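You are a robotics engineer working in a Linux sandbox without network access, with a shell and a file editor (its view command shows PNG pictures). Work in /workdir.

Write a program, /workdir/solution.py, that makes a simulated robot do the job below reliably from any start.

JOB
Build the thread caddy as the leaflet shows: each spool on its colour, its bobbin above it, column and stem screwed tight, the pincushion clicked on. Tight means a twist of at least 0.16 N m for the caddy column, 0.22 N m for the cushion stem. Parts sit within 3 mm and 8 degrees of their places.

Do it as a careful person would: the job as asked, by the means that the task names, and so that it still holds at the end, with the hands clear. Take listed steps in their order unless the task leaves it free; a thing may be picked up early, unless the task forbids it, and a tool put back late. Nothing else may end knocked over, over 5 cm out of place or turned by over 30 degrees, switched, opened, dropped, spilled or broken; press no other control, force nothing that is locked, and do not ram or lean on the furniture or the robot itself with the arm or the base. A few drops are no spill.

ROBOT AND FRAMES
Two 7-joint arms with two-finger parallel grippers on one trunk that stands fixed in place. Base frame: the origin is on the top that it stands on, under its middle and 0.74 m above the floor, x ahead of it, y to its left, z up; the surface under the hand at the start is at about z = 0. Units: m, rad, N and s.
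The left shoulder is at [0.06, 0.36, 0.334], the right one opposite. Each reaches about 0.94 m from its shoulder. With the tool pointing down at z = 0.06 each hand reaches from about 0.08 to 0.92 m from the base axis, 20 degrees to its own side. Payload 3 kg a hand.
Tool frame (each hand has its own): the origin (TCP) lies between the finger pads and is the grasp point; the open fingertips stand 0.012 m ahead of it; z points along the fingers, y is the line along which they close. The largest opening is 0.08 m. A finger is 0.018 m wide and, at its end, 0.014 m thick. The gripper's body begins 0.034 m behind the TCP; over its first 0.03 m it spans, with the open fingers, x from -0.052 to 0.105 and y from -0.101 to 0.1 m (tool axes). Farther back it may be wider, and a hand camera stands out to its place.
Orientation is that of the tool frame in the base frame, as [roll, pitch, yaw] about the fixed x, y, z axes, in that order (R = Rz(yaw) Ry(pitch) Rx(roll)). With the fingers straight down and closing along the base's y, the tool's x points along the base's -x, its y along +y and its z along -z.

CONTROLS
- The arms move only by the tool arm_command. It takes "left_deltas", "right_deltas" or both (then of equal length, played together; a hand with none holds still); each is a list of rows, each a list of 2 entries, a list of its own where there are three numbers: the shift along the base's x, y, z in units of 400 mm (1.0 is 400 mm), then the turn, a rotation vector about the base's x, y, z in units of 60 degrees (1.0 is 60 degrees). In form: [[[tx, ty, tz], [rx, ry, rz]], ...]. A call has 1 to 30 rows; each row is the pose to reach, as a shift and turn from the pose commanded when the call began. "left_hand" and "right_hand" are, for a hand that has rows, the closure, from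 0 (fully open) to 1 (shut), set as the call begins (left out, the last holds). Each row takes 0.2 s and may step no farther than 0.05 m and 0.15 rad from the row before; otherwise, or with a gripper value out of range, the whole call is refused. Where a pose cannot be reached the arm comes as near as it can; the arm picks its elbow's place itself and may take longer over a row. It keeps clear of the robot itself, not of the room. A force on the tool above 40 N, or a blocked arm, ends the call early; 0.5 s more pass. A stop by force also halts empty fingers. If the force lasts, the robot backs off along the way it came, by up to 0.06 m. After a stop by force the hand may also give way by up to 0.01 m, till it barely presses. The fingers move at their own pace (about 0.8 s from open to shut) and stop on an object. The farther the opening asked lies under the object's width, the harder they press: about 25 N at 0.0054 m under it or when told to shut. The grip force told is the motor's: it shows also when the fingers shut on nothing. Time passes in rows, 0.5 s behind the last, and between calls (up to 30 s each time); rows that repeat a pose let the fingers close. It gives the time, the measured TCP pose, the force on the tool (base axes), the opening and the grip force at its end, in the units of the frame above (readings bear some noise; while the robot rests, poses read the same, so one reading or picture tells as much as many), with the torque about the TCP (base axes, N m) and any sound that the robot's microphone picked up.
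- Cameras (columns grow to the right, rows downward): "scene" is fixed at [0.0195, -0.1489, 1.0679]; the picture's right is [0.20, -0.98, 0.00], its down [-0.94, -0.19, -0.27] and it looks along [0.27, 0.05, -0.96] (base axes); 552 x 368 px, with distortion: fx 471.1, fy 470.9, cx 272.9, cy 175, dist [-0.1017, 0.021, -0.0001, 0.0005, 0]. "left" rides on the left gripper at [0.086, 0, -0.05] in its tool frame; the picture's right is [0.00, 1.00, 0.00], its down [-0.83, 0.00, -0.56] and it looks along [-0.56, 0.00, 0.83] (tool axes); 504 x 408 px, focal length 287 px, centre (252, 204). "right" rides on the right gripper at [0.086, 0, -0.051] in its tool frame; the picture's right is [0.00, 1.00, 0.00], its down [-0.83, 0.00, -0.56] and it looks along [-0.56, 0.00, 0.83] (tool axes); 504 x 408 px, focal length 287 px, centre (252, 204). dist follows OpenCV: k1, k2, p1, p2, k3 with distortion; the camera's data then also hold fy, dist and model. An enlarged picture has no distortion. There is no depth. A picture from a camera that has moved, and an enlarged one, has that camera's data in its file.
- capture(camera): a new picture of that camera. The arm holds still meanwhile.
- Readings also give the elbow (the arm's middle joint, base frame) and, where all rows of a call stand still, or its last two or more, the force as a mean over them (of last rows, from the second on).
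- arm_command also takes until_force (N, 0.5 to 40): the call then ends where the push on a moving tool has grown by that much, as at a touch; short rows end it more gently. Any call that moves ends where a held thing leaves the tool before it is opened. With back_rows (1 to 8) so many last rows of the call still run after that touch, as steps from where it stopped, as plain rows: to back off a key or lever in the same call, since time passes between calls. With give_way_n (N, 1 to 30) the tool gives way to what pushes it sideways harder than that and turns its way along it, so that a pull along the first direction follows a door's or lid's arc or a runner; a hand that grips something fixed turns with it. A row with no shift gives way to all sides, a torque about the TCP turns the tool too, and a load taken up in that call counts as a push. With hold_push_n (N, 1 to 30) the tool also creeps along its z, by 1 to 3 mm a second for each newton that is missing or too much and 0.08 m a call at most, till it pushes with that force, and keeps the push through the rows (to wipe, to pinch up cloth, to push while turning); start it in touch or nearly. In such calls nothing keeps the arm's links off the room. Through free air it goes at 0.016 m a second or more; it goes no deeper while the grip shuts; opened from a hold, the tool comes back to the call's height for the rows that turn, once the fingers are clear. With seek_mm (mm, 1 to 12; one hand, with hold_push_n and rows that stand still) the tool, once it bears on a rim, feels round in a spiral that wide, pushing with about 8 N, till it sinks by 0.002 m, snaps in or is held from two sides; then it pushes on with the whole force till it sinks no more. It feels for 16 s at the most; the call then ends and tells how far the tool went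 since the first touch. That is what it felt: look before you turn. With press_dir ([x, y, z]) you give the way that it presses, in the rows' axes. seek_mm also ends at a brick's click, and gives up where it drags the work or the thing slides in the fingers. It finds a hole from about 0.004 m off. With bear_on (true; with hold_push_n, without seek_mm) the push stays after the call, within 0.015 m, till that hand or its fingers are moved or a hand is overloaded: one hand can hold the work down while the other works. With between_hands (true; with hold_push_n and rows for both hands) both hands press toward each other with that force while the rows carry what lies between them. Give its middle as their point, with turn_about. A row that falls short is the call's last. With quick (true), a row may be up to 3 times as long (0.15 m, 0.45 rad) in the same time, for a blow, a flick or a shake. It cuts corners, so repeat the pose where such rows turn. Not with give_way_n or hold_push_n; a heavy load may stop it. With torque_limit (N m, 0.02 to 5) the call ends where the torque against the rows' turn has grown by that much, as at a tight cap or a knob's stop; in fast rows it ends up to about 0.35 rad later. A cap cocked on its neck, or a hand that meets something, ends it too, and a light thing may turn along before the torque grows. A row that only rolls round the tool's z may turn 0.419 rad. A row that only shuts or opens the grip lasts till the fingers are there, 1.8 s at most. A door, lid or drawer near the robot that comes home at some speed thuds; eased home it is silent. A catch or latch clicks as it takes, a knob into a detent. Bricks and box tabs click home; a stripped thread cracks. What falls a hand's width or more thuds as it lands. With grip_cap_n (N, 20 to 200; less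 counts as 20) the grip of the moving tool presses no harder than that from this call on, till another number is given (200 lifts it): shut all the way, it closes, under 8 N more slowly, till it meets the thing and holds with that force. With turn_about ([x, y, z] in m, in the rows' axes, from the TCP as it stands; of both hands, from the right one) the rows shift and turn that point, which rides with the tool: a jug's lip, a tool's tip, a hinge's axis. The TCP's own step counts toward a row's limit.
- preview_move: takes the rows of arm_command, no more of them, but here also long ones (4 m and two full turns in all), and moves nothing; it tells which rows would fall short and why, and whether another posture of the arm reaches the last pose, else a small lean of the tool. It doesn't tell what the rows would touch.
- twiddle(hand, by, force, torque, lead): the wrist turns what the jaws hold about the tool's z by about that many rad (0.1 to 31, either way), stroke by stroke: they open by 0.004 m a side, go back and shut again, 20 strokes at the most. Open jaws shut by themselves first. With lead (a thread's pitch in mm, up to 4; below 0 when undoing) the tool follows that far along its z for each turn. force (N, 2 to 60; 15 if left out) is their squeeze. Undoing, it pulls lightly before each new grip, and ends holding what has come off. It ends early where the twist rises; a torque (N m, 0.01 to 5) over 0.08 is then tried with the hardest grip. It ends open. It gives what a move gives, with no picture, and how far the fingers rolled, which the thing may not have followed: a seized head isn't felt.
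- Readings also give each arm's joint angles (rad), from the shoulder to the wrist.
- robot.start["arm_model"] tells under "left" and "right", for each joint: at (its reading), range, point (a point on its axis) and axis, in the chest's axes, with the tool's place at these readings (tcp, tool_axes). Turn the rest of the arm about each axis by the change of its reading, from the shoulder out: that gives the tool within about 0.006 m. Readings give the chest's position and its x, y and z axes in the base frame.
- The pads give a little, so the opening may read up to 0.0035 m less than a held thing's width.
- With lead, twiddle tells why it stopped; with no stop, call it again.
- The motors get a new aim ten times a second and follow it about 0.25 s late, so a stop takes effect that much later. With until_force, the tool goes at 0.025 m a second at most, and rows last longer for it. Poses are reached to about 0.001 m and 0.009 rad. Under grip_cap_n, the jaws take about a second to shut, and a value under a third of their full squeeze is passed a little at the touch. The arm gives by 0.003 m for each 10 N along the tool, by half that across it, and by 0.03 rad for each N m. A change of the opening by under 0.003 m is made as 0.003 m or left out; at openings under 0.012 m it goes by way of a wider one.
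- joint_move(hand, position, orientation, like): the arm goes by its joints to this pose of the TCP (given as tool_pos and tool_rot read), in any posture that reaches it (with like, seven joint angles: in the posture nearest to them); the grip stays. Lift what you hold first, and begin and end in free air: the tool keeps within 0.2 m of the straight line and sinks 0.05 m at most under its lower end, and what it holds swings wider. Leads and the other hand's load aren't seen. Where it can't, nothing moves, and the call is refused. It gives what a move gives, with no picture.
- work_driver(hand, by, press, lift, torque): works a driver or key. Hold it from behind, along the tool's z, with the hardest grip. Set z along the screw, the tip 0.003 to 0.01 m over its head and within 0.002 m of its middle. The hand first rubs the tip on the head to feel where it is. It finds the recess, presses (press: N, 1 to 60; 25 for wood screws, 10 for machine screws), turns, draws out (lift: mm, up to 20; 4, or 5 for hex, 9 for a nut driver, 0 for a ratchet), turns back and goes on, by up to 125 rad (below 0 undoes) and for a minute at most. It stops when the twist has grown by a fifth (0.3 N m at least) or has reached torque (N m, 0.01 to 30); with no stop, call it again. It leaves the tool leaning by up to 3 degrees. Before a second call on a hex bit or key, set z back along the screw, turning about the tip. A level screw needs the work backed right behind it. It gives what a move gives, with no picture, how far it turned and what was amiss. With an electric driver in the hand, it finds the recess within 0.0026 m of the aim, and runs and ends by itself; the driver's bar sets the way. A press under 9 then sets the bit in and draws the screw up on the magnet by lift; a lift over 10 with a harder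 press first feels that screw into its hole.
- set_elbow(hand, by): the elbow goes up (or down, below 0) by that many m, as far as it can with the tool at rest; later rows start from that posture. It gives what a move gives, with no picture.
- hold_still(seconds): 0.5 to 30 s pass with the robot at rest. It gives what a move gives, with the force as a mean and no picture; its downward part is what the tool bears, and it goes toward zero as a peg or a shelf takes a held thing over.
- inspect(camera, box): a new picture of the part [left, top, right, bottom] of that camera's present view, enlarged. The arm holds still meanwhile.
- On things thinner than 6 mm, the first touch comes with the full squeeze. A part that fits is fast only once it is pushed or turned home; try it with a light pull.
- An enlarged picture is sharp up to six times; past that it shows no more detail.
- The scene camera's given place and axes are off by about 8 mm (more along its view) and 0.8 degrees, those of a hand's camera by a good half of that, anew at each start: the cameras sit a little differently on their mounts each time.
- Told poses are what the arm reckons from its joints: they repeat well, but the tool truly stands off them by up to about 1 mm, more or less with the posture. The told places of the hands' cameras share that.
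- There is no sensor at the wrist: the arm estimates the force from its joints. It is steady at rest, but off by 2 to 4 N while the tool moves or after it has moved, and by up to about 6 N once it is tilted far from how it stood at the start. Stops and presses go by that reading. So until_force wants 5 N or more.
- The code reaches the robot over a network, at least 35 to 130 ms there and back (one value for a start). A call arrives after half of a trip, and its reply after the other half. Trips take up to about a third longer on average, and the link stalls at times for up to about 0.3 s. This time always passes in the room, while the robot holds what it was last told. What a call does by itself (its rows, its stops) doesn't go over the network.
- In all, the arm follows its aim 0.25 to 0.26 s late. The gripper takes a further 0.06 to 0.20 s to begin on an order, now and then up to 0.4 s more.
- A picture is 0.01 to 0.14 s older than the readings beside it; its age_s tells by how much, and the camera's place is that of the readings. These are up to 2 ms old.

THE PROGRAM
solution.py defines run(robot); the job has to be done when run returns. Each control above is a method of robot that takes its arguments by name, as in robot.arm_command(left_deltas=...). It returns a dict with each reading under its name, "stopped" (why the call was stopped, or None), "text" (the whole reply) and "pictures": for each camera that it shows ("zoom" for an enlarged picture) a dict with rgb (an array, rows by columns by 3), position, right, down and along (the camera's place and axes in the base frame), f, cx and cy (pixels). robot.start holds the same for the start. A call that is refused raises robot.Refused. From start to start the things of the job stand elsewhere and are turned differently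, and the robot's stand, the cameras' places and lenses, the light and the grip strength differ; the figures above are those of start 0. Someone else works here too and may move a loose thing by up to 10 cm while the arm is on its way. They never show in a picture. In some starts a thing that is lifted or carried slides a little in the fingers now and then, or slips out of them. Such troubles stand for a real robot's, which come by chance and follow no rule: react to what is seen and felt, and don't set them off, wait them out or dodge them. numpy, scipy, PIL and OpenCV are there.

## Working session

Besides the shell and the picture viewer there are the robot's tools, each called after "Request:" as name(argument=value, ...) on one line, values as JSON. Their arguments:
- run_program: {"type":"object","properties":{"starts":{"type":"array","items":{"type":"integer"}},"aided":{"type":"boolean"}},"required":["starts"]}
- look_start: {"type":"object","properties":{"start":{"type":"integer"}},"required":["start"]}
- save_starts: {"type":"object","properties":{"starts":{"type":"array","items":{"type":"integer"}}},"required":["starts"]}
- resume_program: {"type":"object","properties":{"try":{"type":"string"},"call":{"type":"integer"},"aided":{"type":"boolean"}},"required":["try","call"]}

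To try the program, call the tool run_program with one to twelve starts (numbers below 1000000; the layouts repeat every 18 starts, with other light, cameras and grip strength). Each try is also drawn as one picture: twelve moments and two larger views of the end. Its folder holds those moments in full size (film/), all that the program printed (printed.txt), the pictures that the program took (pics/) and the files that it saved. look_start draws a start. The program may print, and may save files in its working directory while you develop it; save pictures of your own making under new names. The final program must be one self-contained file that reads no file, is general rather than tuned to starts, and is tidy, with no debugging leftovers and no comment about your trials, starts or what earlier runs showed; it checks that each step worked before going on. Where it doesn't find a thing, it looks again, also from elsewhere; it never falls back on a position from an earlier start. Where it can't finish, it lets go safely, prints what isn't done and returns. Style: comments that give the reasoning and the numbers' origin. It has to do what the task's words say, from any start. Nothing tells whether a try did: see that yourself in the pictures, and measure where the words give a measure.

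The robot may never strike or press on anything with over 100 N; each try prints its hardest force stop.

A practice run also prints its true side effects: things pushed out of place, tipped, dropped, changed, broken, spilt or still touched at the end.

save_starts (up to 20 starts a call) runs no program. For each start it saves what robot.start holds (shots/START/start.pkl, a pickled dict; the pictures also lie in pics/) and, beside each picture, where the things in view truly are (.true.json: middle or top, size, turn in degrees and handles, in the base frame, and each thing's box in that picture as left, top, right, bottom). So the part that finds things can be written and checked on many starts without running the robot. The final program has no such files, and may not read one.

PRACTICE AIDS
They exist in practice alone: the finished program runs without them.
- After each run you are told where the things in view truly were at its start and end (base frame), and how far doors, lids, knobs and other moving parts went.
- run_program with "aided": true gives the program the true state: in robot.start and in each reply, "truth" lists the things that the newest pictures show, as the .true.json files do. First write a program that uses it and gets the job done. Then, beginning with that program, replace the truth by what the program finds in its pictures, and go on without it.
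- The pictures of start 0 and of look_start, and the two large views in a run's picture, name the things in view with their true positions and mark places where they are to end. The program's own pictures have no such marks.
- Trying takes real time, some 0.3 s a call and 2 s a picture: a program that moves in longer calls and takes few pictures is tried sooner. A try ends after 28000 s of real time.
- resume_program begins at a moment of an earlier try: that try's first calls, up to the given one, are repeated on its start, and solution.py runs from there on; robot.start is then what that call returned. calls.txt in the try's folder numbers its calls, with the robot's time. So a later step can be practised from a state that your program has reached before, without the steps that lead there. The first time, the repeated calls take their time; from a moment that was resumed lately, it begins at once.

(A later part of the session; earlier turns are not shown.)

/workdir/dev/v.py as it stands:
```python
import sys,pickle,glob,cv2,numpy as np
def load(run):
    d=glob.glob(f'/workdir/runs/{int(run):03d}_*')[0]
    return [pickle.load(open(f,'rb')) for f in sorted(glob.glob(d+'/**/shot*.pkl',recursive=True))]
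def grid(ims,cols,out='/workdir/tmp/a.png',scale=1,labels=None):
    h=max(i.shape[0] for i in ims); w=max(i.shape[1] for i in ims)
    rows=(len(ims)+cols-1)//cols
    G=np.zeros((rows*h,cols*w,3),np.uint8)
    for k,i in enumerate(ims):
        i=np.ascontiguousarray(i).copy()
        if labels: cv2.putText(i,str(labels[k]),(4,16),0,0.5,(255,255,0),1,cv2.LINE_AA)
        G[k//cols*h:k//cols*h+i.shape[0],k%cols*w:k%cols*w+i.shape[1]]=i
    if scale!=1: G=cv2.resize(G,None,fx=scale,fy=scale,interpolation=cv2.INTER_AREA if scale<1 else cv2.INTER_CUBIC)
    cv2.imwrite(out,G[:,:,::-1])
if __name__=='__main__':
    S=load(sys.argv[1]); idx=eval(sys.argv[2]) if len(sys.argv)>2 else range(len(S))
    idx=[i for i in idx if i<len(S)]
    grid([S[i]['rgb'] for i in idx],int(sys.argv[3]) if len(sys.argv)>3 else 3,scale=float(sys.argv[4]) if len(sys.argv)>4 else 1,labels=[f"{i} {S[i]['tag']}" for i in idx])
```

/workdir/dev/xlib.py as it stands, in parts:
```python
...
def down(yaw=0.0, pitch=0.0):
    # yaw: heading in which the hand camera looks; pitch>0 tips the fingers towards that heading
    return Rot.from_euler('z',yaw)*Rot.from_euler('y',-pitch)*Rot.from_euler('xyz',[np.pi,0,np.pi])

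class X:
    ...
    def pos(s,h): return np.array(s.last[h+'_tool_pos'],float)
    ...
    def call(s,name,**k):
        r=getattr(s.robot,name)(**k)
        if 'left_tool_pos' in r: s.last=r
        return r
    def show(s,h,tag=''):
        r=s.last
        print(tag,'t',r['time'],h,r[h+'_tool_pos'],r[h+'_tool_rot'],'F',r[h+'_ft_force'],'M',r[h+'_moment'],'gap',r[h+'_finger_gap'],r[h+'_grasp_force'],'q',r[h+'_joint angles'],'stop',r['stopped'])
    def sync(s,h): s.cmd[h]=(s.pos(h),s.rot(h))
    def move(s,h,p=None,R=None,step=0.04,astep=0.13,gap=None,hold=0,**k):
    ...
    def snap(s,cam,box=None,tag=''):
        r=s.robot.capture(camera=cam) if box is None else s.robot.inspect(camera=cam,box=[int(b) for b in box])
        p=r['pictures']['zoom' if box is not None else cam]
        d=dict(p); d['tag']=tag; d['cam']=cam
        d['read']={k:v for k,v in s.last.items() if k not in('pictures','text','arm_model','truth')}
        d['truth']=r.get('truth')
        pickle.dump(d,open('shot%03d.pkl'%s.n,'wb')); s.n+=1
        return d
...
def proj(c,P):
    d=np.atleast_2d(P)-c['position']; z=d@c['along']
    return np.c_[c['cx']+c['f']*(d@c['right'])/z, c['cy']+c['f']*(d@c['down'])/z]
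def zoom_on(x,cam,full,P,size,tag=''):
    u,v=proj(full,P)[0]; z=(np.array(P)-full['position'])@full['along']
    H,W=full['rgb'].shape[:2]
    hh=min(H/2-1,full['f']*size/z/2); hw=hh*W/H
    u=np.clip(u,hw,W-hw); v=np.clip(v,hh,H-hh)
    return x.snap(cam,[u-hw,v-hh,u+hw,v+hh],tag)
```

View /workdir/tmp/a.png

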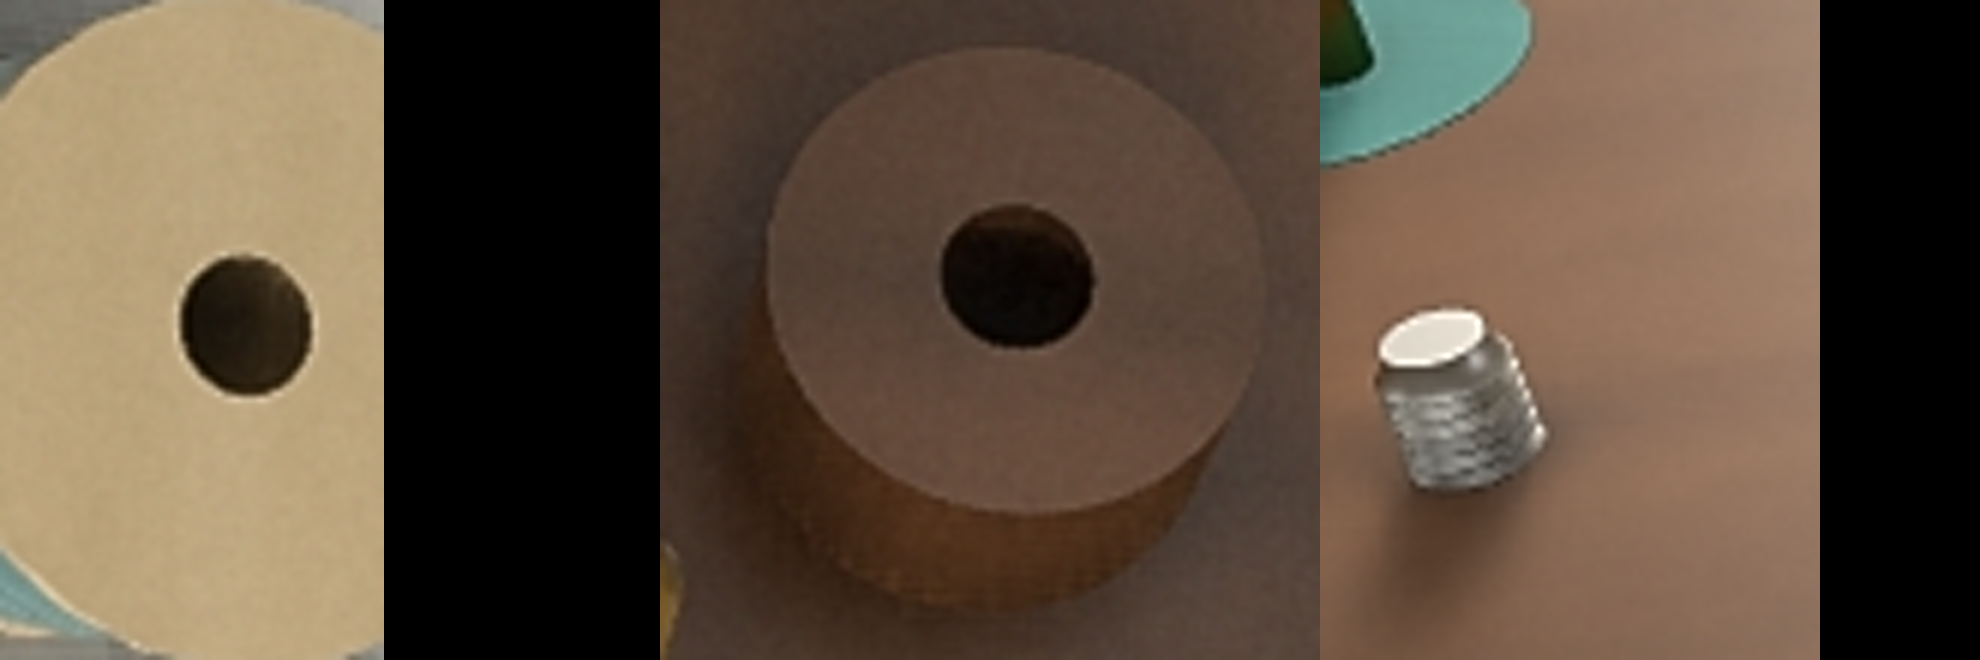

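```bash
cd /workdir/dev
cat >> xlib.py <<'EOF'
class Kin:
    def __init__(s,start,h):
        m=start['arm_model'][h]; o=np.array(start['chest position'])
        s.at=np.array(m['at']); s.lo,s.hi=np.array(m['range']).T
        s.pt=np.array(m['point'])+o; s.ax=np.array(m['axis']); s.ax/=np.linalg.norm(s.ax,axis=1)[:,None]
        s.tcp=np.array(m['tcp'])+o; s.R=Rot.from_matrix(np.array(m['tool_axes']).T).as_matrix()
        s.K=[np.cross(np.eye(3),a) for a in s.ax]; s.K2=[k@k for k in s.K]
    def fk(s,q):
        R=np.eye(3); t=np.zeros(3); P=[];A=[]
        for i,d in enumerate(q-s.at):
            P.append(R@s.pt[i]+t); A.append(R@s.ax[i])
            R=R@(np.eye(3)+np.sin(d)*s.K[i]+(1-np.cos(d))*s.K2[i]); t=P[-1]-R@s.pt[i]
        return R@s.tcp+t,R@s.R,np.array(P),np.array(A)
    def ik(s,p,R,q,it=60):
        q=np.array(q,float); R=R.as_matrix()
        for k in range(it):
            t,M,P,A=s.fk(q)
            e=np.r_[p-t,0.3*cv2.Rodrigues(R@M.T)[0].ravel()]
            J=np.r_[np.cross(A,t-P).T,0.3*A.T]
            Ji=J.T@np.linalg.inv(J@J.T+1e-4*np.eye(6))
            g=-0.2*q*np.array([0,0,1,0,0.3,0,0])+0.3*(np.clip(s.lo+0.4-q,0,9)-np.clip(q-s.hi+0.4,0,9))
            if k>it-10: g*=0
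            dq=Ji@e+g-Ji@(J@g)
            q=np.clip(q+dq/max(1,np.abs(dq).max()/0.3),s.lo+0.03,s.hi-0.03)
        return q,np.linalg.norm(e)
def jgo(x,h,p,R,yaw):
    K=Kin(x.robot.start,h); sg=1 if h=='right' else -1
    p=np.array(p,float); w=p-0.21*R.apply([0,0,1]); az=np.arctan2(w[1]-K.pt[0][1],w[0]-K.pt[0][0])
    q7=(sg*(az-yaw)+3.93)%(2*np.pi)-3.93
    q,e=K.ik(p,R,[sg*az,0,0,2.2,0,1.0,q7])
    print('ik',q.round(2),round(e,4))
    r=x.call('joint_move',hand=h,position=p.tolist(),orientation=R.as_euler('xyz').tolist(),like=q.tolist())
    x.cmd[h]=(p,R)
    if r['stopped']: x.sync(h)
    return r
def jlook(x,h,target,dist,yaw=0.0,pitch=0.0):
    R=down(yaw,pitch)
    al=R.apply([-0.5626,0,0.8267]); c=np.array(target)-al*dist
    return jgo(x,h,c-R.apply([0.086,0,-0.05]),R,yaw)
EOF
cat > e3.py <<'EOF'
def run(robot):
    x=X(robot)
    r=jgo(x,'right',[0.42,-0.25,0.25],down(0),0); print(r['text'])
    print(robot.preview_move(right_deltas=[[[-0.6,0,-0.5],[0,0,0]]]))
    x.move('left',x.pos('left')+[-0.05,0,0.1])
    jlook(x,'left',[0.42,-0.25,0.30],0.42,-np.pi/2,0.95); x.show('left')
    f=x.snap('left'); zoom_on(x,'left',f,[0.40,-0.25,0.33],0.22,'side'); zoom_on(x,'left',f,[0.42,-0.25,0.26],0.08,'side')
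    jgo(x,'right',[0.42,-0.25,0.25],down(np.pi/2),np.pi/2); x.show('right')
    f=x.snap('left'); zoom_on(x,'left',f,[0.42,-0.25,0.33],0.22,'front')
    x.move('right',gap=0.02,hold=5); x.show('right')
    zoom_on(x,'left',f,[0.42,-0.25,0.26],0.08,'front')
    x.snap('right')
    jgo(x,'left',[0.40,0.10,0.36],down(0),0)
    jlook(x,'left',[0.565,0.12,0.05],0.30,-0.12,0.35); x.show('left')
    f=x.snap('left')
    zoom_on(x,'left',f,[0.545,0.125,0.06],0.13,'above')
EOF
cat xlib.py e3.py > ../solution.py
```

```text
(no output)
```

Request:
run_program(starts=[3])

```text
start 3: the program ran to its end; ended at 19 s after 17 calls; force stops 0; side effects: none; picture: runs/006_start3/film.png
truly, at the start (base frame, m): caddy tier middle [0.361, -0.217, 0.043], turned -97.0 degrees; silk spool middle [0.287, -0.087, 0.029], turned -97.0 degrees; silk bobbin middle [0.33, 0.33, 0.01], turned 86.0 degrees; silk spool middle [0.455, 0.26, 0.029], turned -97.0 degrees; silk bobbin middle [0.256, -0.172, 0.01], turned -179.0 degrees; silk spool middle [0.399, 0.421, 0.029], turned -97.0 degrees; silk bobbin middle [0.157, -0.222, 0.006], turned 26.0 degrees; silk spool middle [0.38, 0.266, 0.029], turned -97.0 degrees; silk bobbin middle [0.246, -0.067, 0.01], turned -75.0 degrees; silk spool middle [0.346, -0.093, 0.029], turned -97.0 degrees; silk bobbin middle [0.3, 0.437, 0.01], turned -97.0 degrees; silk spool middle [0.389, 0.343, 0.029], turned -97.0 degrees; silk bobbin middle [0.208, -0.15, 0.01], turned -86.0 degrees; silk spool middle [0.344, 0.399, 0.029], turned -97.0 degrees; silk bobbin middle [0.288, 0.289, 0.01], turned -83.0 degrees; silk spool middle [0.335, 0.289, 0.029], turned 76.0 degrees
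truly, at the end (base frame, m): caddy tier middle [0.361, -0.217, 0.043], turned -97.0 degrees; silk spool middle [0.287, -0.087, 0.029], turned -97.0 degrees; silk bobbin middle [0.33, 0.33, 0.01], turned 86.0 degrees; silk spool middle [0.455, 0.26, 0.029], turned -97.0 degrees; silk bobbin middle [0.256, -0.172, 0.01], turned -179.0 degrees; silk spool middle [0.399, 0.421, 0.029], turned -97.0 degrees; silk bobbin middle [0.157, -0.222, 0.006], turned 26.0 degrees; silk spool middle [0.38, 0.266, 0.029], turned -97.0 degrees; silk bobbin middle [0.246, -0.067, 0.01], turned -75.0 degrees; silk spool middle [0.346, -0.093, 0.029], turned -97.0 degrees; silk bobbin middle [0.3, 0.437, 0.01], turned -97.0 degrees; silk spool middle [0.389, 0.343, 0.029], turned -97.0 degrees; silk bobbin middle [0.208, -0.15, 0.01], turned -86.0 degrees; silk spool middle [0.344, 0.399, 0.029], turned -97.0 degrees; silk bobbin middle [0.288, 0.289, 0.01], turned -83.0 degrees; silk spool middle [0.335, 0.289, 0.029], turned 76.0 degrees
ik [ 0.3  -0.41 -0.    2.72  0.    0.83  0.3 ] 0.0
time: 1.2
left_tool_pos: [0.5226, 0.152, 0.2798]
left_tool_rot: [3.141, 0.0, -3.14]
left_ft_force: [-0.1, 0.0, 0.0]
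left_moment: [0.0, -0.02, -0.01]
left_finger_gap: 0.0799
left_grasp_force: 0.1
left_joint angles: [-0.155, -0.07, 0.572, 2.281, 0.047, 0.92, 0.389]
left_elbow: [0.1141, 0.3231, 0.6539]
right_tool_pos: [0.4196, -0.25, 0.2494]
right_tool_rot: [-3.14, 0.0, -3.14]
right_ft_force: [0.6, 0.0, 0.6]
right_moment: [0.11, 0.02, -0.01]
right_finger_gap: 0.0799
right_grasp_force: 0.1
right_joint angles: [0.283, -0.408, 0.016, 2.726, 0.005, 0.824, 0.293]
right_elbow: [0.0119, -0.373, 0.6569]
chest position: [0.0001, -0.0, 0.3339]
chest axes: [[1.0, 0.0, 0.0], [0.0, 1.0, 0.0], [0.0, 0.0, 1.0]]
{'stopped': None, 'text': 'right hand would fall short: row 1 (row 1: joint 2, 4 at its end (1 is at the shoulder); short by 0.146 m and 0.0 rad; no clear posture reaches the last pose from here; it does with the tool turned by [-0.262, 0.0, 0.0] rad about the base axes)', 'right hand would fall short': 'row 1 (row 1: joint 2, 4 at its end (1 is at the shoulder); short by 0.146 m and 0.0 rad; no clear posture reaches the last pose from here; it does with the tool turned by [-0.262, 0.0, 0.0] rad about the base axes)', 'pictures': {}}
ik [ 0.57 -0.42 -0.11  2.62  1.19  0.85 -1.92] 0.0
 t 6.3 left [0.4202, 0.0789, 0.3509] [3.14, 0.95, 1.569] F [0.3, 0.9, -1.2] M [-0.17, -0.12, 0.28] gap 0.0799 0.0 q [0.559, -0.417, -0.106, 2.62, 1.192, 0.857, -1.92] stop None
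ik [ 0.3  -0.41 -0.    2.72  0.    0.83 -1.27] 0.0
 t 9.7 right [0.4198, -0.2504, 0.2494] [3.14, -0.002, -1.569] F [-0.2, -0.7, -0.2] M [0.28, 0.01, -0.1] gap 0.0799 0.0 q [0.307, -0.407, -0.01, 2.724, -0.007, 0.827, -1.271] stop None
 t 12.4 right [0.4197, -0.2505, 0.2499] [3.138, -0.002, -1.571] F [0.3, -0.4, 0.3] M [0.2, 0.1, -0.08] gap 0.0202 0.0 q [0.307, -0.408, -0.01, 2.723, -0.007, 0.829, -1.269] stop None
ik [ 0.65 -0.38  0.    2.4  -0.    1.13  0.65] 0.0
ik [ 0.46 -0.24  0.08  2.81 -0.46  0.27  0.83] 0.0
 t 18.9 left [0.4198, 0.1375, 0.2071] [3.14, 0.352, 3.025] F [1.4, -1.4, 0.4] M [0.19, 0.1, 0.18] gap 0.0799 0.0 q [0.422, -0.243, 0.112, 2.815, -0.447, 0.269, 0.833] stop None
```

```bash
cd /workdir/dev; python3 -c "
from v import *
S=load(6)
idx=[1,2,4,5,6,8]
grid([S[i]['rgb'][::-1,::-1] for i in idx],3,labels=idx)
from xlib import proj
for i in idx:
    c=S[i]
    if i<6:
        P=np.array(c['read']['right_tool_pos']); print(i,np.array([503,407])-proj(c,P)[0],1000*((P-c['position'])@c['along'])/c['f'])
"
```

```text
1 [212.75947102 349.06588691] 0.5425088863168723
2 [245.83269402 250.29209642] 0.19815907745784206
4 [250.79801746 350.55580167] 0.5442054552489037
5 [247.25621795 249.43338686] 0.19825475597726525
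```

View /workdir/tmp/a.png

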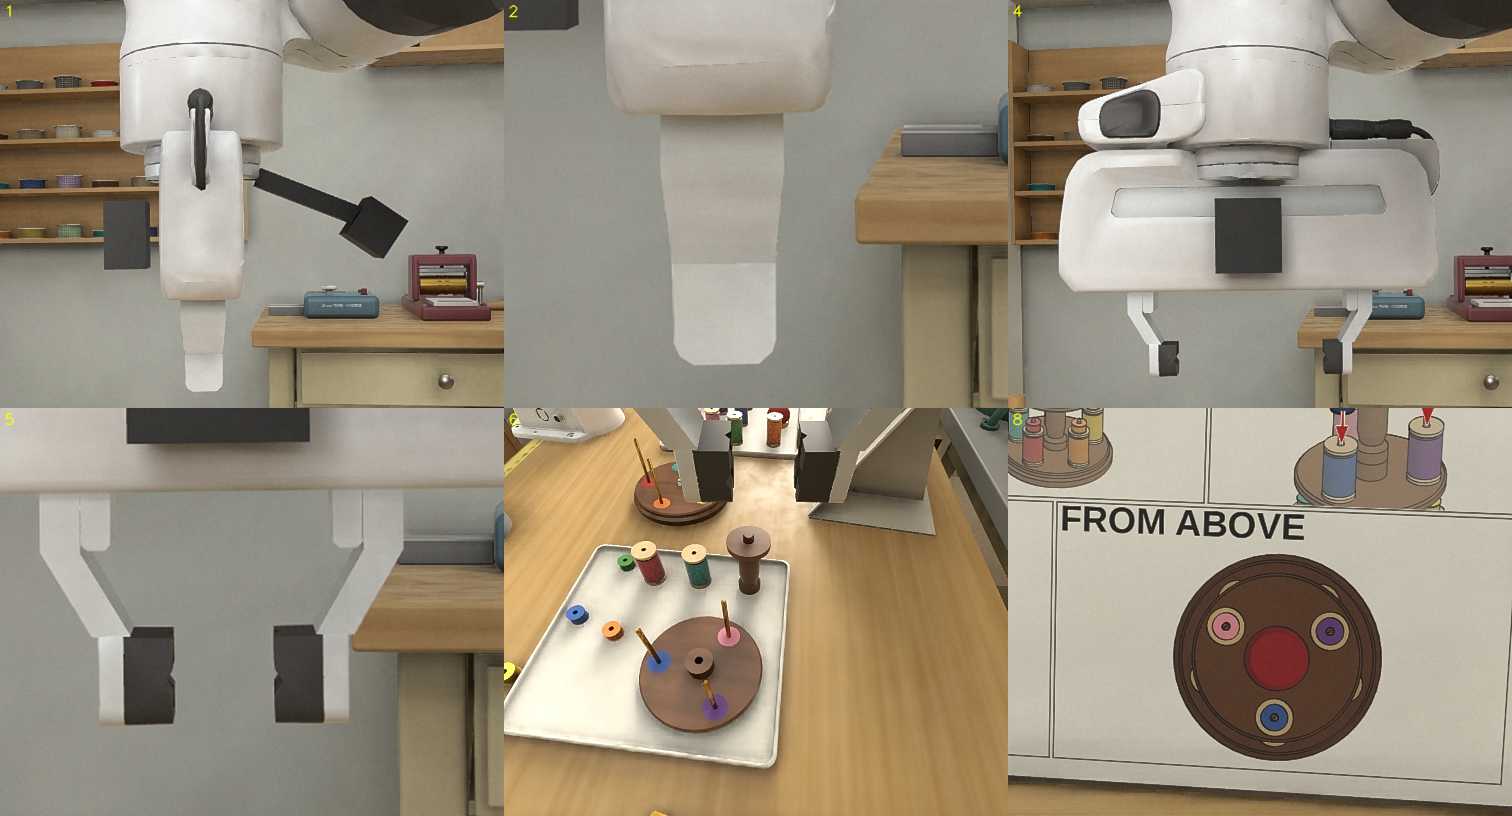

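```bash
cd /workdir/dev
cat > e4.py <<'EOF'
def run(robot):
    x=X(robot)
    x.move('left',x.pos('left')+[-0.05,0,0.1])
    jgo(x,'left',[0.40,0.30,0.33],down(0),0)
    # pads
    x.move('left',gap=0.05,hold=5)
    x.snap('left',[90,290,210,387],'pad')
    x.move('left',gap=0.08,hold=5)
    jgo(x,'left',[0.46,0.55,0.30],down(-1.5),-1.5)
    jlook(x,'left',[0.476,0.413,0.065],0.30,-1.75,0.75); x.show('left')
    f=x.snap('left'); zoom_on(x,'left',f,[0.476,0.413,0.065],0.14,'col')
    jlook(x,'left',[0.468,0.344,0.02],0.30,-1.2,0.55); x.show('left')
    f=x.snap('left'); zoom_on(x,'left',f,[0.468,0.344,0.02],0.07,'cush')
    zoom_on(x,'left',f,[0.399,0.421,0.03],0.07,'spool')
    jgo(x,'left',[0.40,0.40,0.33],down(0),0)
    jlook(x,'right',[0.411,-0.103,0.047],0.30,2.3,0.72); x.show('right')
    f=x.snap('right'); zoom_on(x,'right',f,[0.411,-0.103,0.047],0.11,'stem'); zoom_on(x,'right',f,[0.298,0.0915,0.04],0.14,'base')
    x.move('right',x.pos('right')+[0,0,0.15])
    # push the orange peg sideways, low down
    P=np.array([0.2751,0.044,0.045]); rad=(P-[0.298,0.0915,0.045])/0.053; t=np.cross([0,0,1],rad)
    yaw=np.arctan2(-rad[1],-rad[0])
    jgo(x,'right',P-0.025*t+[0,0,0.15],down(yaw),yaw); x.move('right',gap=0,hold=5)
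    f=x.snap('right',tag='before')
    x.move('right',P-0.025*t+[0,0,0.025]); x.show('right')
    for k in range(6):
        x.move('right',P+(-0.018+0.003*k)*t+[0,0,0.025],step=0.002,hold=3,until_force=8); x.show('right',k)
        if x.last['stopped']: break
    x.move('right',P-0.025*t+[0,0,0.025]); x.move('right',P-0.025*t+[0,0,0.15])
    f=x.snap('right',tag='after')
EOF
cat xlib.py e4.py > ../solution.py
```

```text
(no output)
```

Request:
run_program(starts=[3])

```text
start 3: the program ran to its end; ended at 39 s after 27 calls; force stops 0; side effects: none; picture: runs/007_start3/film.png
truly, at the start (base frame, m): caddy tier middle [0.361, -0.217, 0.043], turned -97.0 degrees; silk spool middle [0.287, -0.087, 0.029], turned -97.0 degrees; silk bobbin middle [0.33, 0.33, 0.01], turned 86.0 degrees; silk spool middle [0.455, 0.26, 0.029], turned -97.0 degrees; silk bobbin middle [0.256, -0.172, 0.01], turned -179.0 degrees; silk spool middle [0.399, 0.421, 0.029], turned -97.0 degrees; silk bobbin middle [0.157, -0.222, 0.006], turned 26.0 degrees; silk spool middle [0.38, 0.266, 0.029], turned -97.0 degrees; silk bobbin middle [0.246, -0.067, 0.01], turned -75.0 degrees; silk spool middle [0.346, -0.093, 0.029], turned -97.0 degrees; silk bobbin middle [0.3, 0.437, 0.01], turned -97.0 degrees; silk spool middle [0.389, 0.343, 0.029], turned -97.0 degrees; silk bobbin middle [0.208, -0.15, 0.01], turned -86.0 degrees; silk spool middle [0.344, 0.399, 0.029], turned -97.0 degrees; silk bobbin middle [0.288, 0.289, 0.01], turned -83.0 degrees; silk spool middle [0.335, 0.289, 0.029], turned 76.0 degrees
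truly, at the end (base frame, m): caddy tier middle [0.361, -0.217, 0.043], turned -97.0 degrees; silk spool middle [0.287, -0.087, 0.029], turned -97.0 degrees; silk bobbin middle [0.33, 0.33, 0.01], turned 86.0 degrees; silk spool middle [0.455, 0.26, 0.029], turned -97.0 degrees; silk bobbin middle [0.256, -0.172, 0.01], turned -179.0 degrees; silk spool middle [0.399, 0.421, 0.029], turned -97.0 degrees; silk bobbin middle [0.157, -0.222, 0.006], turned 26.0 degrees; silk spool middle [0.38, 0.266, 0.029], turned -97.0 degrees; silk bobbin middle [0.246, -0.067, 0.01], turned -75.0 degrees; silk spool middle [0.346, -0.093, 0.029], turned -97.0 degrees; silk bobbin middle [0.3, 0.437, 0.01], turned -97.0 degrees; silk spool middle [0.389, 0.343, 0.029], turned -97.0 degrees; silk bobbin middle [0.208, -0.15, 0.01], turned -86.0 degrees; silk spool middle [0.344, 0.399, 0.029], turned -97.0 degrees; silk bobbin middle [0.288, 0.289, 0.01], turned -83.0 degrees; silk spool middle [0.335, 0.289, 0.029], turned 76.0 degrees
ik [ 0.17 -0.64 -0.    2.68  0.    1.1   0.17] 0.0
ik [-0.44 -0.28  0.    2.46 -0.    0.96 -1.94] 0.0
ik [-0.71  0.47  0.05  1.91  0.46  1.39 -2.64] 0.0
 t 13.1 left [0.511, 0.6054, 0.1535] [-3.138, 0.752, 1.393] F [-0.9, 1.2, 0.1] M [-0.06, -0.23, 0.32] gap 0.0799 0.0 q [-0.707, 0.471, 0.044, 1.908, 0.459, 1.389, -2.644] stop None
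ik [-0.55 -0.05 -0.01  2.69  0.8   0.8  -2.42] 0.0
 t 15.5 left [0.4047, 0.5059, 0.1454] [3.138, 0.548, 1.938] F [1.0, 1.0, -1.0] M [-0.05, 0.03, 0.13] gap 0.0799 0.1 q [-0.632, -0.054, 0.066, 2.695, 0.805, 0.796, -2.429] stop None
ik [-0.12 -0.65 -0.    2.69  0.    1.11 -0.12] 0.0
ik [-0.01  0.39  0.06  2.08  0.55  1.23 -2.59] 0.0
 t 24.3 right [0.5398, -0.2464, 0.1413] [-3.138, 0.718, -0.836] F [0.5, -1.0, 0.5] M [0.13, 0.1, -0.05] gap 0.0799 0.0 q [-0.033, 0.387, 0.086, 2.084, 0.543, 1.22, -2.587] stop None
ik [ 1.14 -0.05 -0.    2.52  0.    0.66  0.01] 0.0
 t 34.4 right [0.2529, 0.0542, 0.0695] [3.138, 0.0, -2.025] F [-1.5, -0.6, 0.8] M [0.15, -0.22, -0.03] gap 0.0 31.0 q [1.107, 0.284, 0.026, 2.532, -0.01, 0.325, 0.023] stop None
0 t 35.9 right [0.255, 0.0535, 0.0701] [-3.141, 0.002, -2.023] F [-0.6, 0.0, 0.9] M [0.01, 0.05, -0.13] gap 0.0 31.1 q [1.107, 0.283, 0.021, 2.532, -0.017, 0.325, 0.023] stop stopped in row 4 (right hand): the force on the tool changed by as much as was asked; the commanded pose now lies on the row's line, as far along as the tool got
```

```bash
cd /workdir/dev; python3 -c "
from v import *
S=load(7)
print([(i,s['tag']) for i,s in enumerate(S)])
idx=[0,2,4,5,7,8,9,10]
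ims=[S[i]['rgb'][::-1,::-1] for i in idx]
ims.append(np.clip(128+3*(ims[-1].astype(int)-ims[-2]),0,255).astype('uint8'))
grid(ims,3,labels=idx+['d'])
print(S[9]['position'],S[10]['position'])
"
```

```text
[(0, 'pad'), (1, ''), (2, 'col'), (3, ''), (4, 'cush'), (5, 'spool'), (6, ''), (7, 'stem'), (8, 'base'), (9, 'before'), (10, 'after')]
[ 0.2147 -0.0229  0.2466] [ 0.2149 -0.0234  0.2464]
```

View /workdir/tmp/a.png

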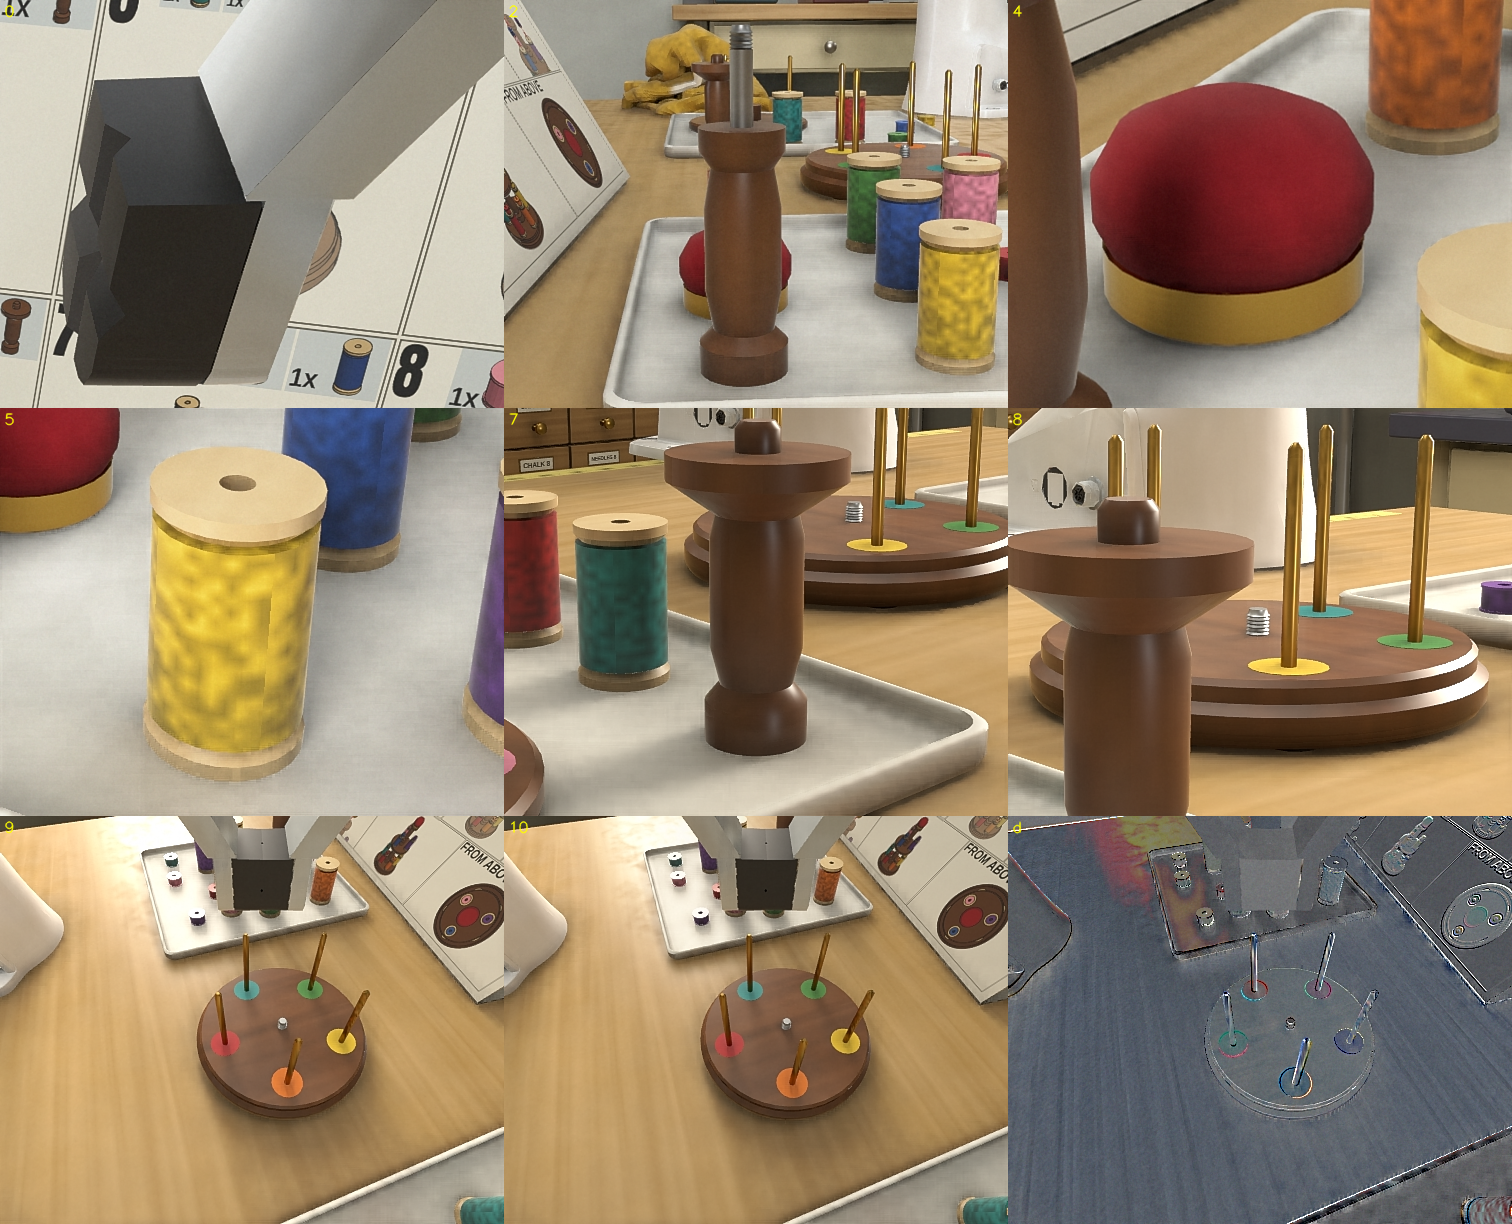

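```bash
cd /workdir/dev; cat > meas3.py <<'EOF'
from v import *
from scipy.spatial.transform import Rotation as Rot
S=load(7)
CAL={'right':([3,-2.1,7],[.64,-.28,-.1]),'left':([-2.9,.7,-2.1],[-.1,-.17,.35])}
def cal(c):
    c=dict(c); t,r=CAL[c['cam']]; M=np.c_[c['right'],c['down'],c['along']]
    c['position']=c['position']+M@np.array(t)/1000; M=M@Rot.from_rotvec(np.radians(r)).as_matrix()
    c['right'],c['down'],c['along']=M.T; return c
def prof(i,xy,rows):
    c=cal(S[i]); n=np.r_[np.array(xy)-c['position'][:2],0]; D=np.linalg.norm(n); n/=D
    for name,v,u0,u1 in rows:
        P=[]
        for u in (u0,u1):
            d=c['along']+c['right']*(503-u%504-c['cx'])/c['f']+c['down']*(407-v%408-c['cy'])/c['f']
            P.append(c['position']+d*D/(d@n))
        print(i,name,'h %.1f r %.1f'%(500*(P[0][2]+P[1][2])-4,500*np.linalg.norm(P[0]-P[1])))
prof(2,(.476,.413),[('tip',25,734,748),('thr',50,730,752),('top',128,698,786),('fl',152,698,786),('neck',168,708,776),('belly',230,704,781),('b',290,706,781),('neck',328,711,776),('foot',345,701,787),('bot',372,701,787)])
prof(7,(.411,-.103),[('knob',421,742,774),('kn',430,735,781),('top',454,665,851),('fl',477,666,850),('neck',514,716,799),('belly',545,710,804),('b',650,710,803),('neck',688,718,794),('foot',708,705,806),('bot',735,705,806)])
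prof(4,(.468,.344),[('w',190,1091,1374),('ring',250,1104,1364),('bot',290,1105,1362)])
prof(5,(.399,.421),[('top',484,150,327),('hole',484,220,256),('fl',503,150,327),('thr',530,153,321),('thr',700,147,304),('fl',720,143,304),('bot',738,144,303)])
prof(8,(.298,.0915),[('top',644,1044,1478),('low',674,1030,1488),('low',692,1030,1488),('stud',609,1250,1266),('stud',620,1246,1270)])
prof(8,(.3362,.0558),[('dot',666,1248,1329),('peg',600,1282,1298),('peg',460,1287,1304),('tip',443,1292,1300)])
EOF
python3 meas3.py
cat > e5.py <<'EOF'
def run(robot):
    x=X(robot); h='left'
    def t(r,tag):
        x.show(h,tag); print('    ',[l for l in r['text'].split('\n') if not l.startswith(('left_','right_','chest','time'))])
    x.move('left',x.pos('left')+[-0.05,0,0.1])
    C=np.array([0.476,0.413,0]); B=np.array([0.298,0.0915,0])
    jgo(x,h,C+[-0.03,0,0.25],down(0),0)
    x.move(h,C+[0,0,0.16],gap=0.05); x.move(h,C+[0,0,0.095],step=0.015,hold=2); x.show(h,'at')
    t(x.move(h,gap=0,hold=6),'grip')
    t(x.move(h,C+[0,0,0.22],step=0.02),'lift')
    x.snap(h,tag='held')
    jgo(x,h,B+[0,0,0.22],down(-0.6),-0.6)
    x.move(h,B+[0,0,0.135],step=0.02,hold=2); x.show(h,'over'); x.snap(h,tag='over')
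    t(x.move(h,B+[0,0,0.105],step=0.003,until_force=6),'touch')
    x.snap(h,tag='touch')
    t(x.move(h,hold=5,hold_push_n=8),'push'); x.sync(h)
    for k in range(3):
        t(x.call('twiddle',hand=h,by=20,force=20,torque=0.2,lead=1.25),'tw'); x.sync(h)
        x.snap(h,tag='tw')
        if 'twist' in x.last['text']: break
    x.move(h,gap=0.06,hold=3)
    x.move(h,x.pos(h)+[0,0,0.12]); x.snap(h,tag='end')
EOF
cat xlib.py e5.py > ../solution.py
```

```text
2 tip h 122.4 r 2.3
2 thr h 114.2 r 3.7
2 top h 88.0 r 15.0
2 fl h 79.7 r 15.1
2 neck h 74.2 r 11.7
2 belly h 52.1 r 13.5
2 b h 30.1 r 13.3
2 neck h 15.8 r 11.7
2 foot h 9.3 r 15.5
2 bot h -1.1 r 15.6
7 knob h 86.6 r 4.0
7 kn h 84.3 r 5.8
7 top h 78.2 r 23.7
7 fl h 72.3 r 23.6
7 neck h 62.7 r 10.7
7 belly h 54.5 r 12.2
7 b h 25.9 r 12.4
7 neck h 15.1 r 10.3
7 foot h 9.4 r 13.7
7 bot h 1.6 r 13.8
4 w h 19.2 r 24.5
4 ring h 7.6 r 22.8
4 bot h -0.2 r 22.8
5 top h 50.9 r 14.4
5 hole h 50.9 r 2.9
5 fl h 47.4 r 14.5
5 thr h 42.3 r 13.9
5 thr h 7.5 r 14.0
5 fl h 3.1 r 14.5
5 bot h -0.9 r 14.4
8 top h 15.4 r 73.9
8 low h 4.9 r 78.4
8 low h -1.4 r 78.6
8 stud h 27.5 r 2.7
8 stud h 23.7 r 4.1
8 dot h 18.8 r 12.4
8 peg h 39.3 r 2.4
8 peg h 81.3 r 2.5
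8 tip h 86.3 r 1.2
```

Request:
run_program(starts=[3])

```text
start 3: the program ran to its end; ended at 124 s after 20 calls; force stops 0; side effects: none; picture: runs/008_start3/film.png
truly, at the start (base frame, m): caddy tier middle [0.361, -0.217, 0.043], turned -97.0 degrees; silk spool middle [0.287, -0.087, 0.029], turned -97.0 degrees; silk bobbin middle [0.33, 0.33, 0.01], turned 86.0 degrees; silk spool middle [0.455, 0.26, 0.029], turned -97.0 degrees; silk bobbin middle [0.256, -0.172, 0.01], turned -179.0 degrees; silk spool middle [0.399, 0.421, 0.029], turned -97.0 degrees; silk bobbin middle [0.157, -0.222, 0.006], turned 26.0 degrees; silk spool middle [0.38, 0.266, 0.029], turned -97.0 degrees; silk bobbin middle [0.246, -0.067, 0.01], turned -75.0 degrees; silk spool middle [0.346, -0.093, 0.029], turned -97.0 degrees; silk bobbin middle [0.3, 0.437, 0.01], turned -97.0 degrees; silk spool middle [0.389, 0.343, 0.029], turned -97.0 degrees; silk bobbin middle [0.208, -0.15, 0.01], turned -86.0 degrees; silk spool middle [0.344, 0.399, 0.029], turned -97.0 degrees; silk bobbin middle [0.288, 0.289, 0.01], turned -83.0 degrees; silk spool middle [0.335, 0.289, 0.029], turned 76.0 degrees
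truly, at the end (base frame, m): caddy tier middle [0.361, -0.217, 0.043], turned -97.0 degrees; silk spool middle [0.287, -0.087, 0.029], turned -97.0 degrees; silk bobbin middle [0.33, 0.33, 0.01], turned 86.0 degrees; silk spool middle [0.455, 0.26, 0.029], turned -97.0 degrees; silk bobbin middle [0.256, -0.172, 0.01], turned -179.0 degrees; silk spool middle [0.399, 0.421, 0.029], turned -97.0 degrees; silk bobbin middle [0.157, -0.222, 0.006], turned 26.0 degrees; silk spool middle [0.38, 0.266, 0.029], turned -97.0 degrees; silk bobbin middle [0.246, -0.067, 0.01], turned -75.0 degrees; silk spool middle [0.346, -0.093, 0.029], turned -97.0 degrees; silk bobbin middle [0.3, 0.437, 0.01], turned -97.0 degrees; silk spool middle [0.389, 0.343, 0.029], turned -97.0 degrees; silk bobbin middle [0.208, -0.15, 0.01], turned -86.0 degrees; silk spool middle [0.344, 0.399, 0.029], turned -97.0 degrees; silk bobbin middle [0.288, 0.289, 0.01], turned -83.0 degrees; silk spool middle [0.335, 0.289, 0.029], turned 76.0 degrees
ik [-0.14 -0.36 -0.    2.69 -0.    0.82 -0.14] 0.0
at t 6.3 left [0.476, 0.4132, 0.0947] [-3.138, -0.002, -3.14] F [0.0, 1.3, 1.7] M [-0.18, 0.02, 0.0] gap 0.0499 0.1 q [-0.131, 0.138, 0.003, 2.662, 0.005, 0.344, -0.131] stop None
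grip t 8.7 left [0.4759, 0.4132, 0.0947] [-3.138, -0.002, -3.14] F [0.2, 1.4, 1.8] M [-0.2, 0.03, 0.02] gap 0.0288 39.4 q [-0.131, 0.138, 0.003, 2.662, 0.007, 0.344, -0.133] stop None
     ["left joints allow a turn about the tool's z of: [3.665, -2.269]"]
lift t 10.7 left [0.4754, 0.4133, 0.2202] [-3.138, -0.002, -3.14] F [-0.9, -1.4, 0.2] M [0.16, -0.08, 0.01] gap 0.0288 39.9 q [-0.129, -0.209, 0.0, 2.627, 0.005, 0.726, -0.129] stop None
     ["left joints allow a turn about the tool's z of: [3.665, -2.269]"]
ik [ 0.85 -0.4  -0.    2.81 -0.    0.73  0.25] 0.0
over t 15.3 left [0.2984, 0.0914, 0.1349] [3.14, -0.002, 2.545] F [-0.4, 0.1, -0.2] M [0.07, -0.02, 0.1] gap 0.0288 40.0 q [0.812, -0.136, 0.037, 2.855, 0.009, 0.424, 0.243] stop None
touch t 17.6 left [0.2984, 0.0929, 0.1173] [3.141, -0.002, 2.546] F [3.5, 3.8, -1.4] M [-0.11, 0.11, 0.16] gap 0.0286 39.9 q [0.806, -0.075, 0.038, 2.859, 0.01, 0.36, 0.239] stop stopped in row 8 (left hand): the force on the tool changed by as much as was asked; the commanded pose now lies on the row's line, as far along as the tool got
     ["left joints allow a turn about the tool's z of: [3.84, -1.92]", "stopped in row 8 (left hand): the force on the tool changed by as much as was asked; the commanded pose now lies on the row's line, as far along as the tool got"]
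push t 19.6 left [0.2984, 0.0929, 0.1173] [3.141, -0.002, 2.546] F [1.3, 5.9, 7.4] M [-0.03, 0.2, 0.11] gap 0.0286 40.5 q [0.806, -0.075, 0.038, 2.859, 0.01, 0.36, 0.239] stop None
     ["left joints allow a turn about the tool's z of: [3.84, -1.745]"]
tw t 84.7 left [0.2985, 0.093, 0.1145] [-3.14, 0.0, -0.958] F [1.2, -0.4, -0.8] M [0.06, 0.09, 0.08] gap 0.0449 0.1 q [0.747, -0.065, 0.098, 2.861, 0.014, 0.346, -3.267] stop None
     ['fingers rolled: 19.199', 'strokes: 7']
tw t 121.1 left [0.2986, 0.0927, 0.1131] [-3.138, -0.002, 0.647] F [0.6, -0.4, 0.4] M [0.07, 0.02, 0.12] gap 0.0451 0.1 q [0.613, -0.059, 0.239, 2.855, 0.033, 0.347, -1.674] stop the twist at the wrist rose to the torque asked for
     ['fingers rolled: 5.445', 'strokes: 4', 'stopped: the twist at the wrist rose to the torque asked for']
```

```bash
cd /workdir/dev; python3 v.py 8 "range(6)" 3
```

```text
(no output)
```

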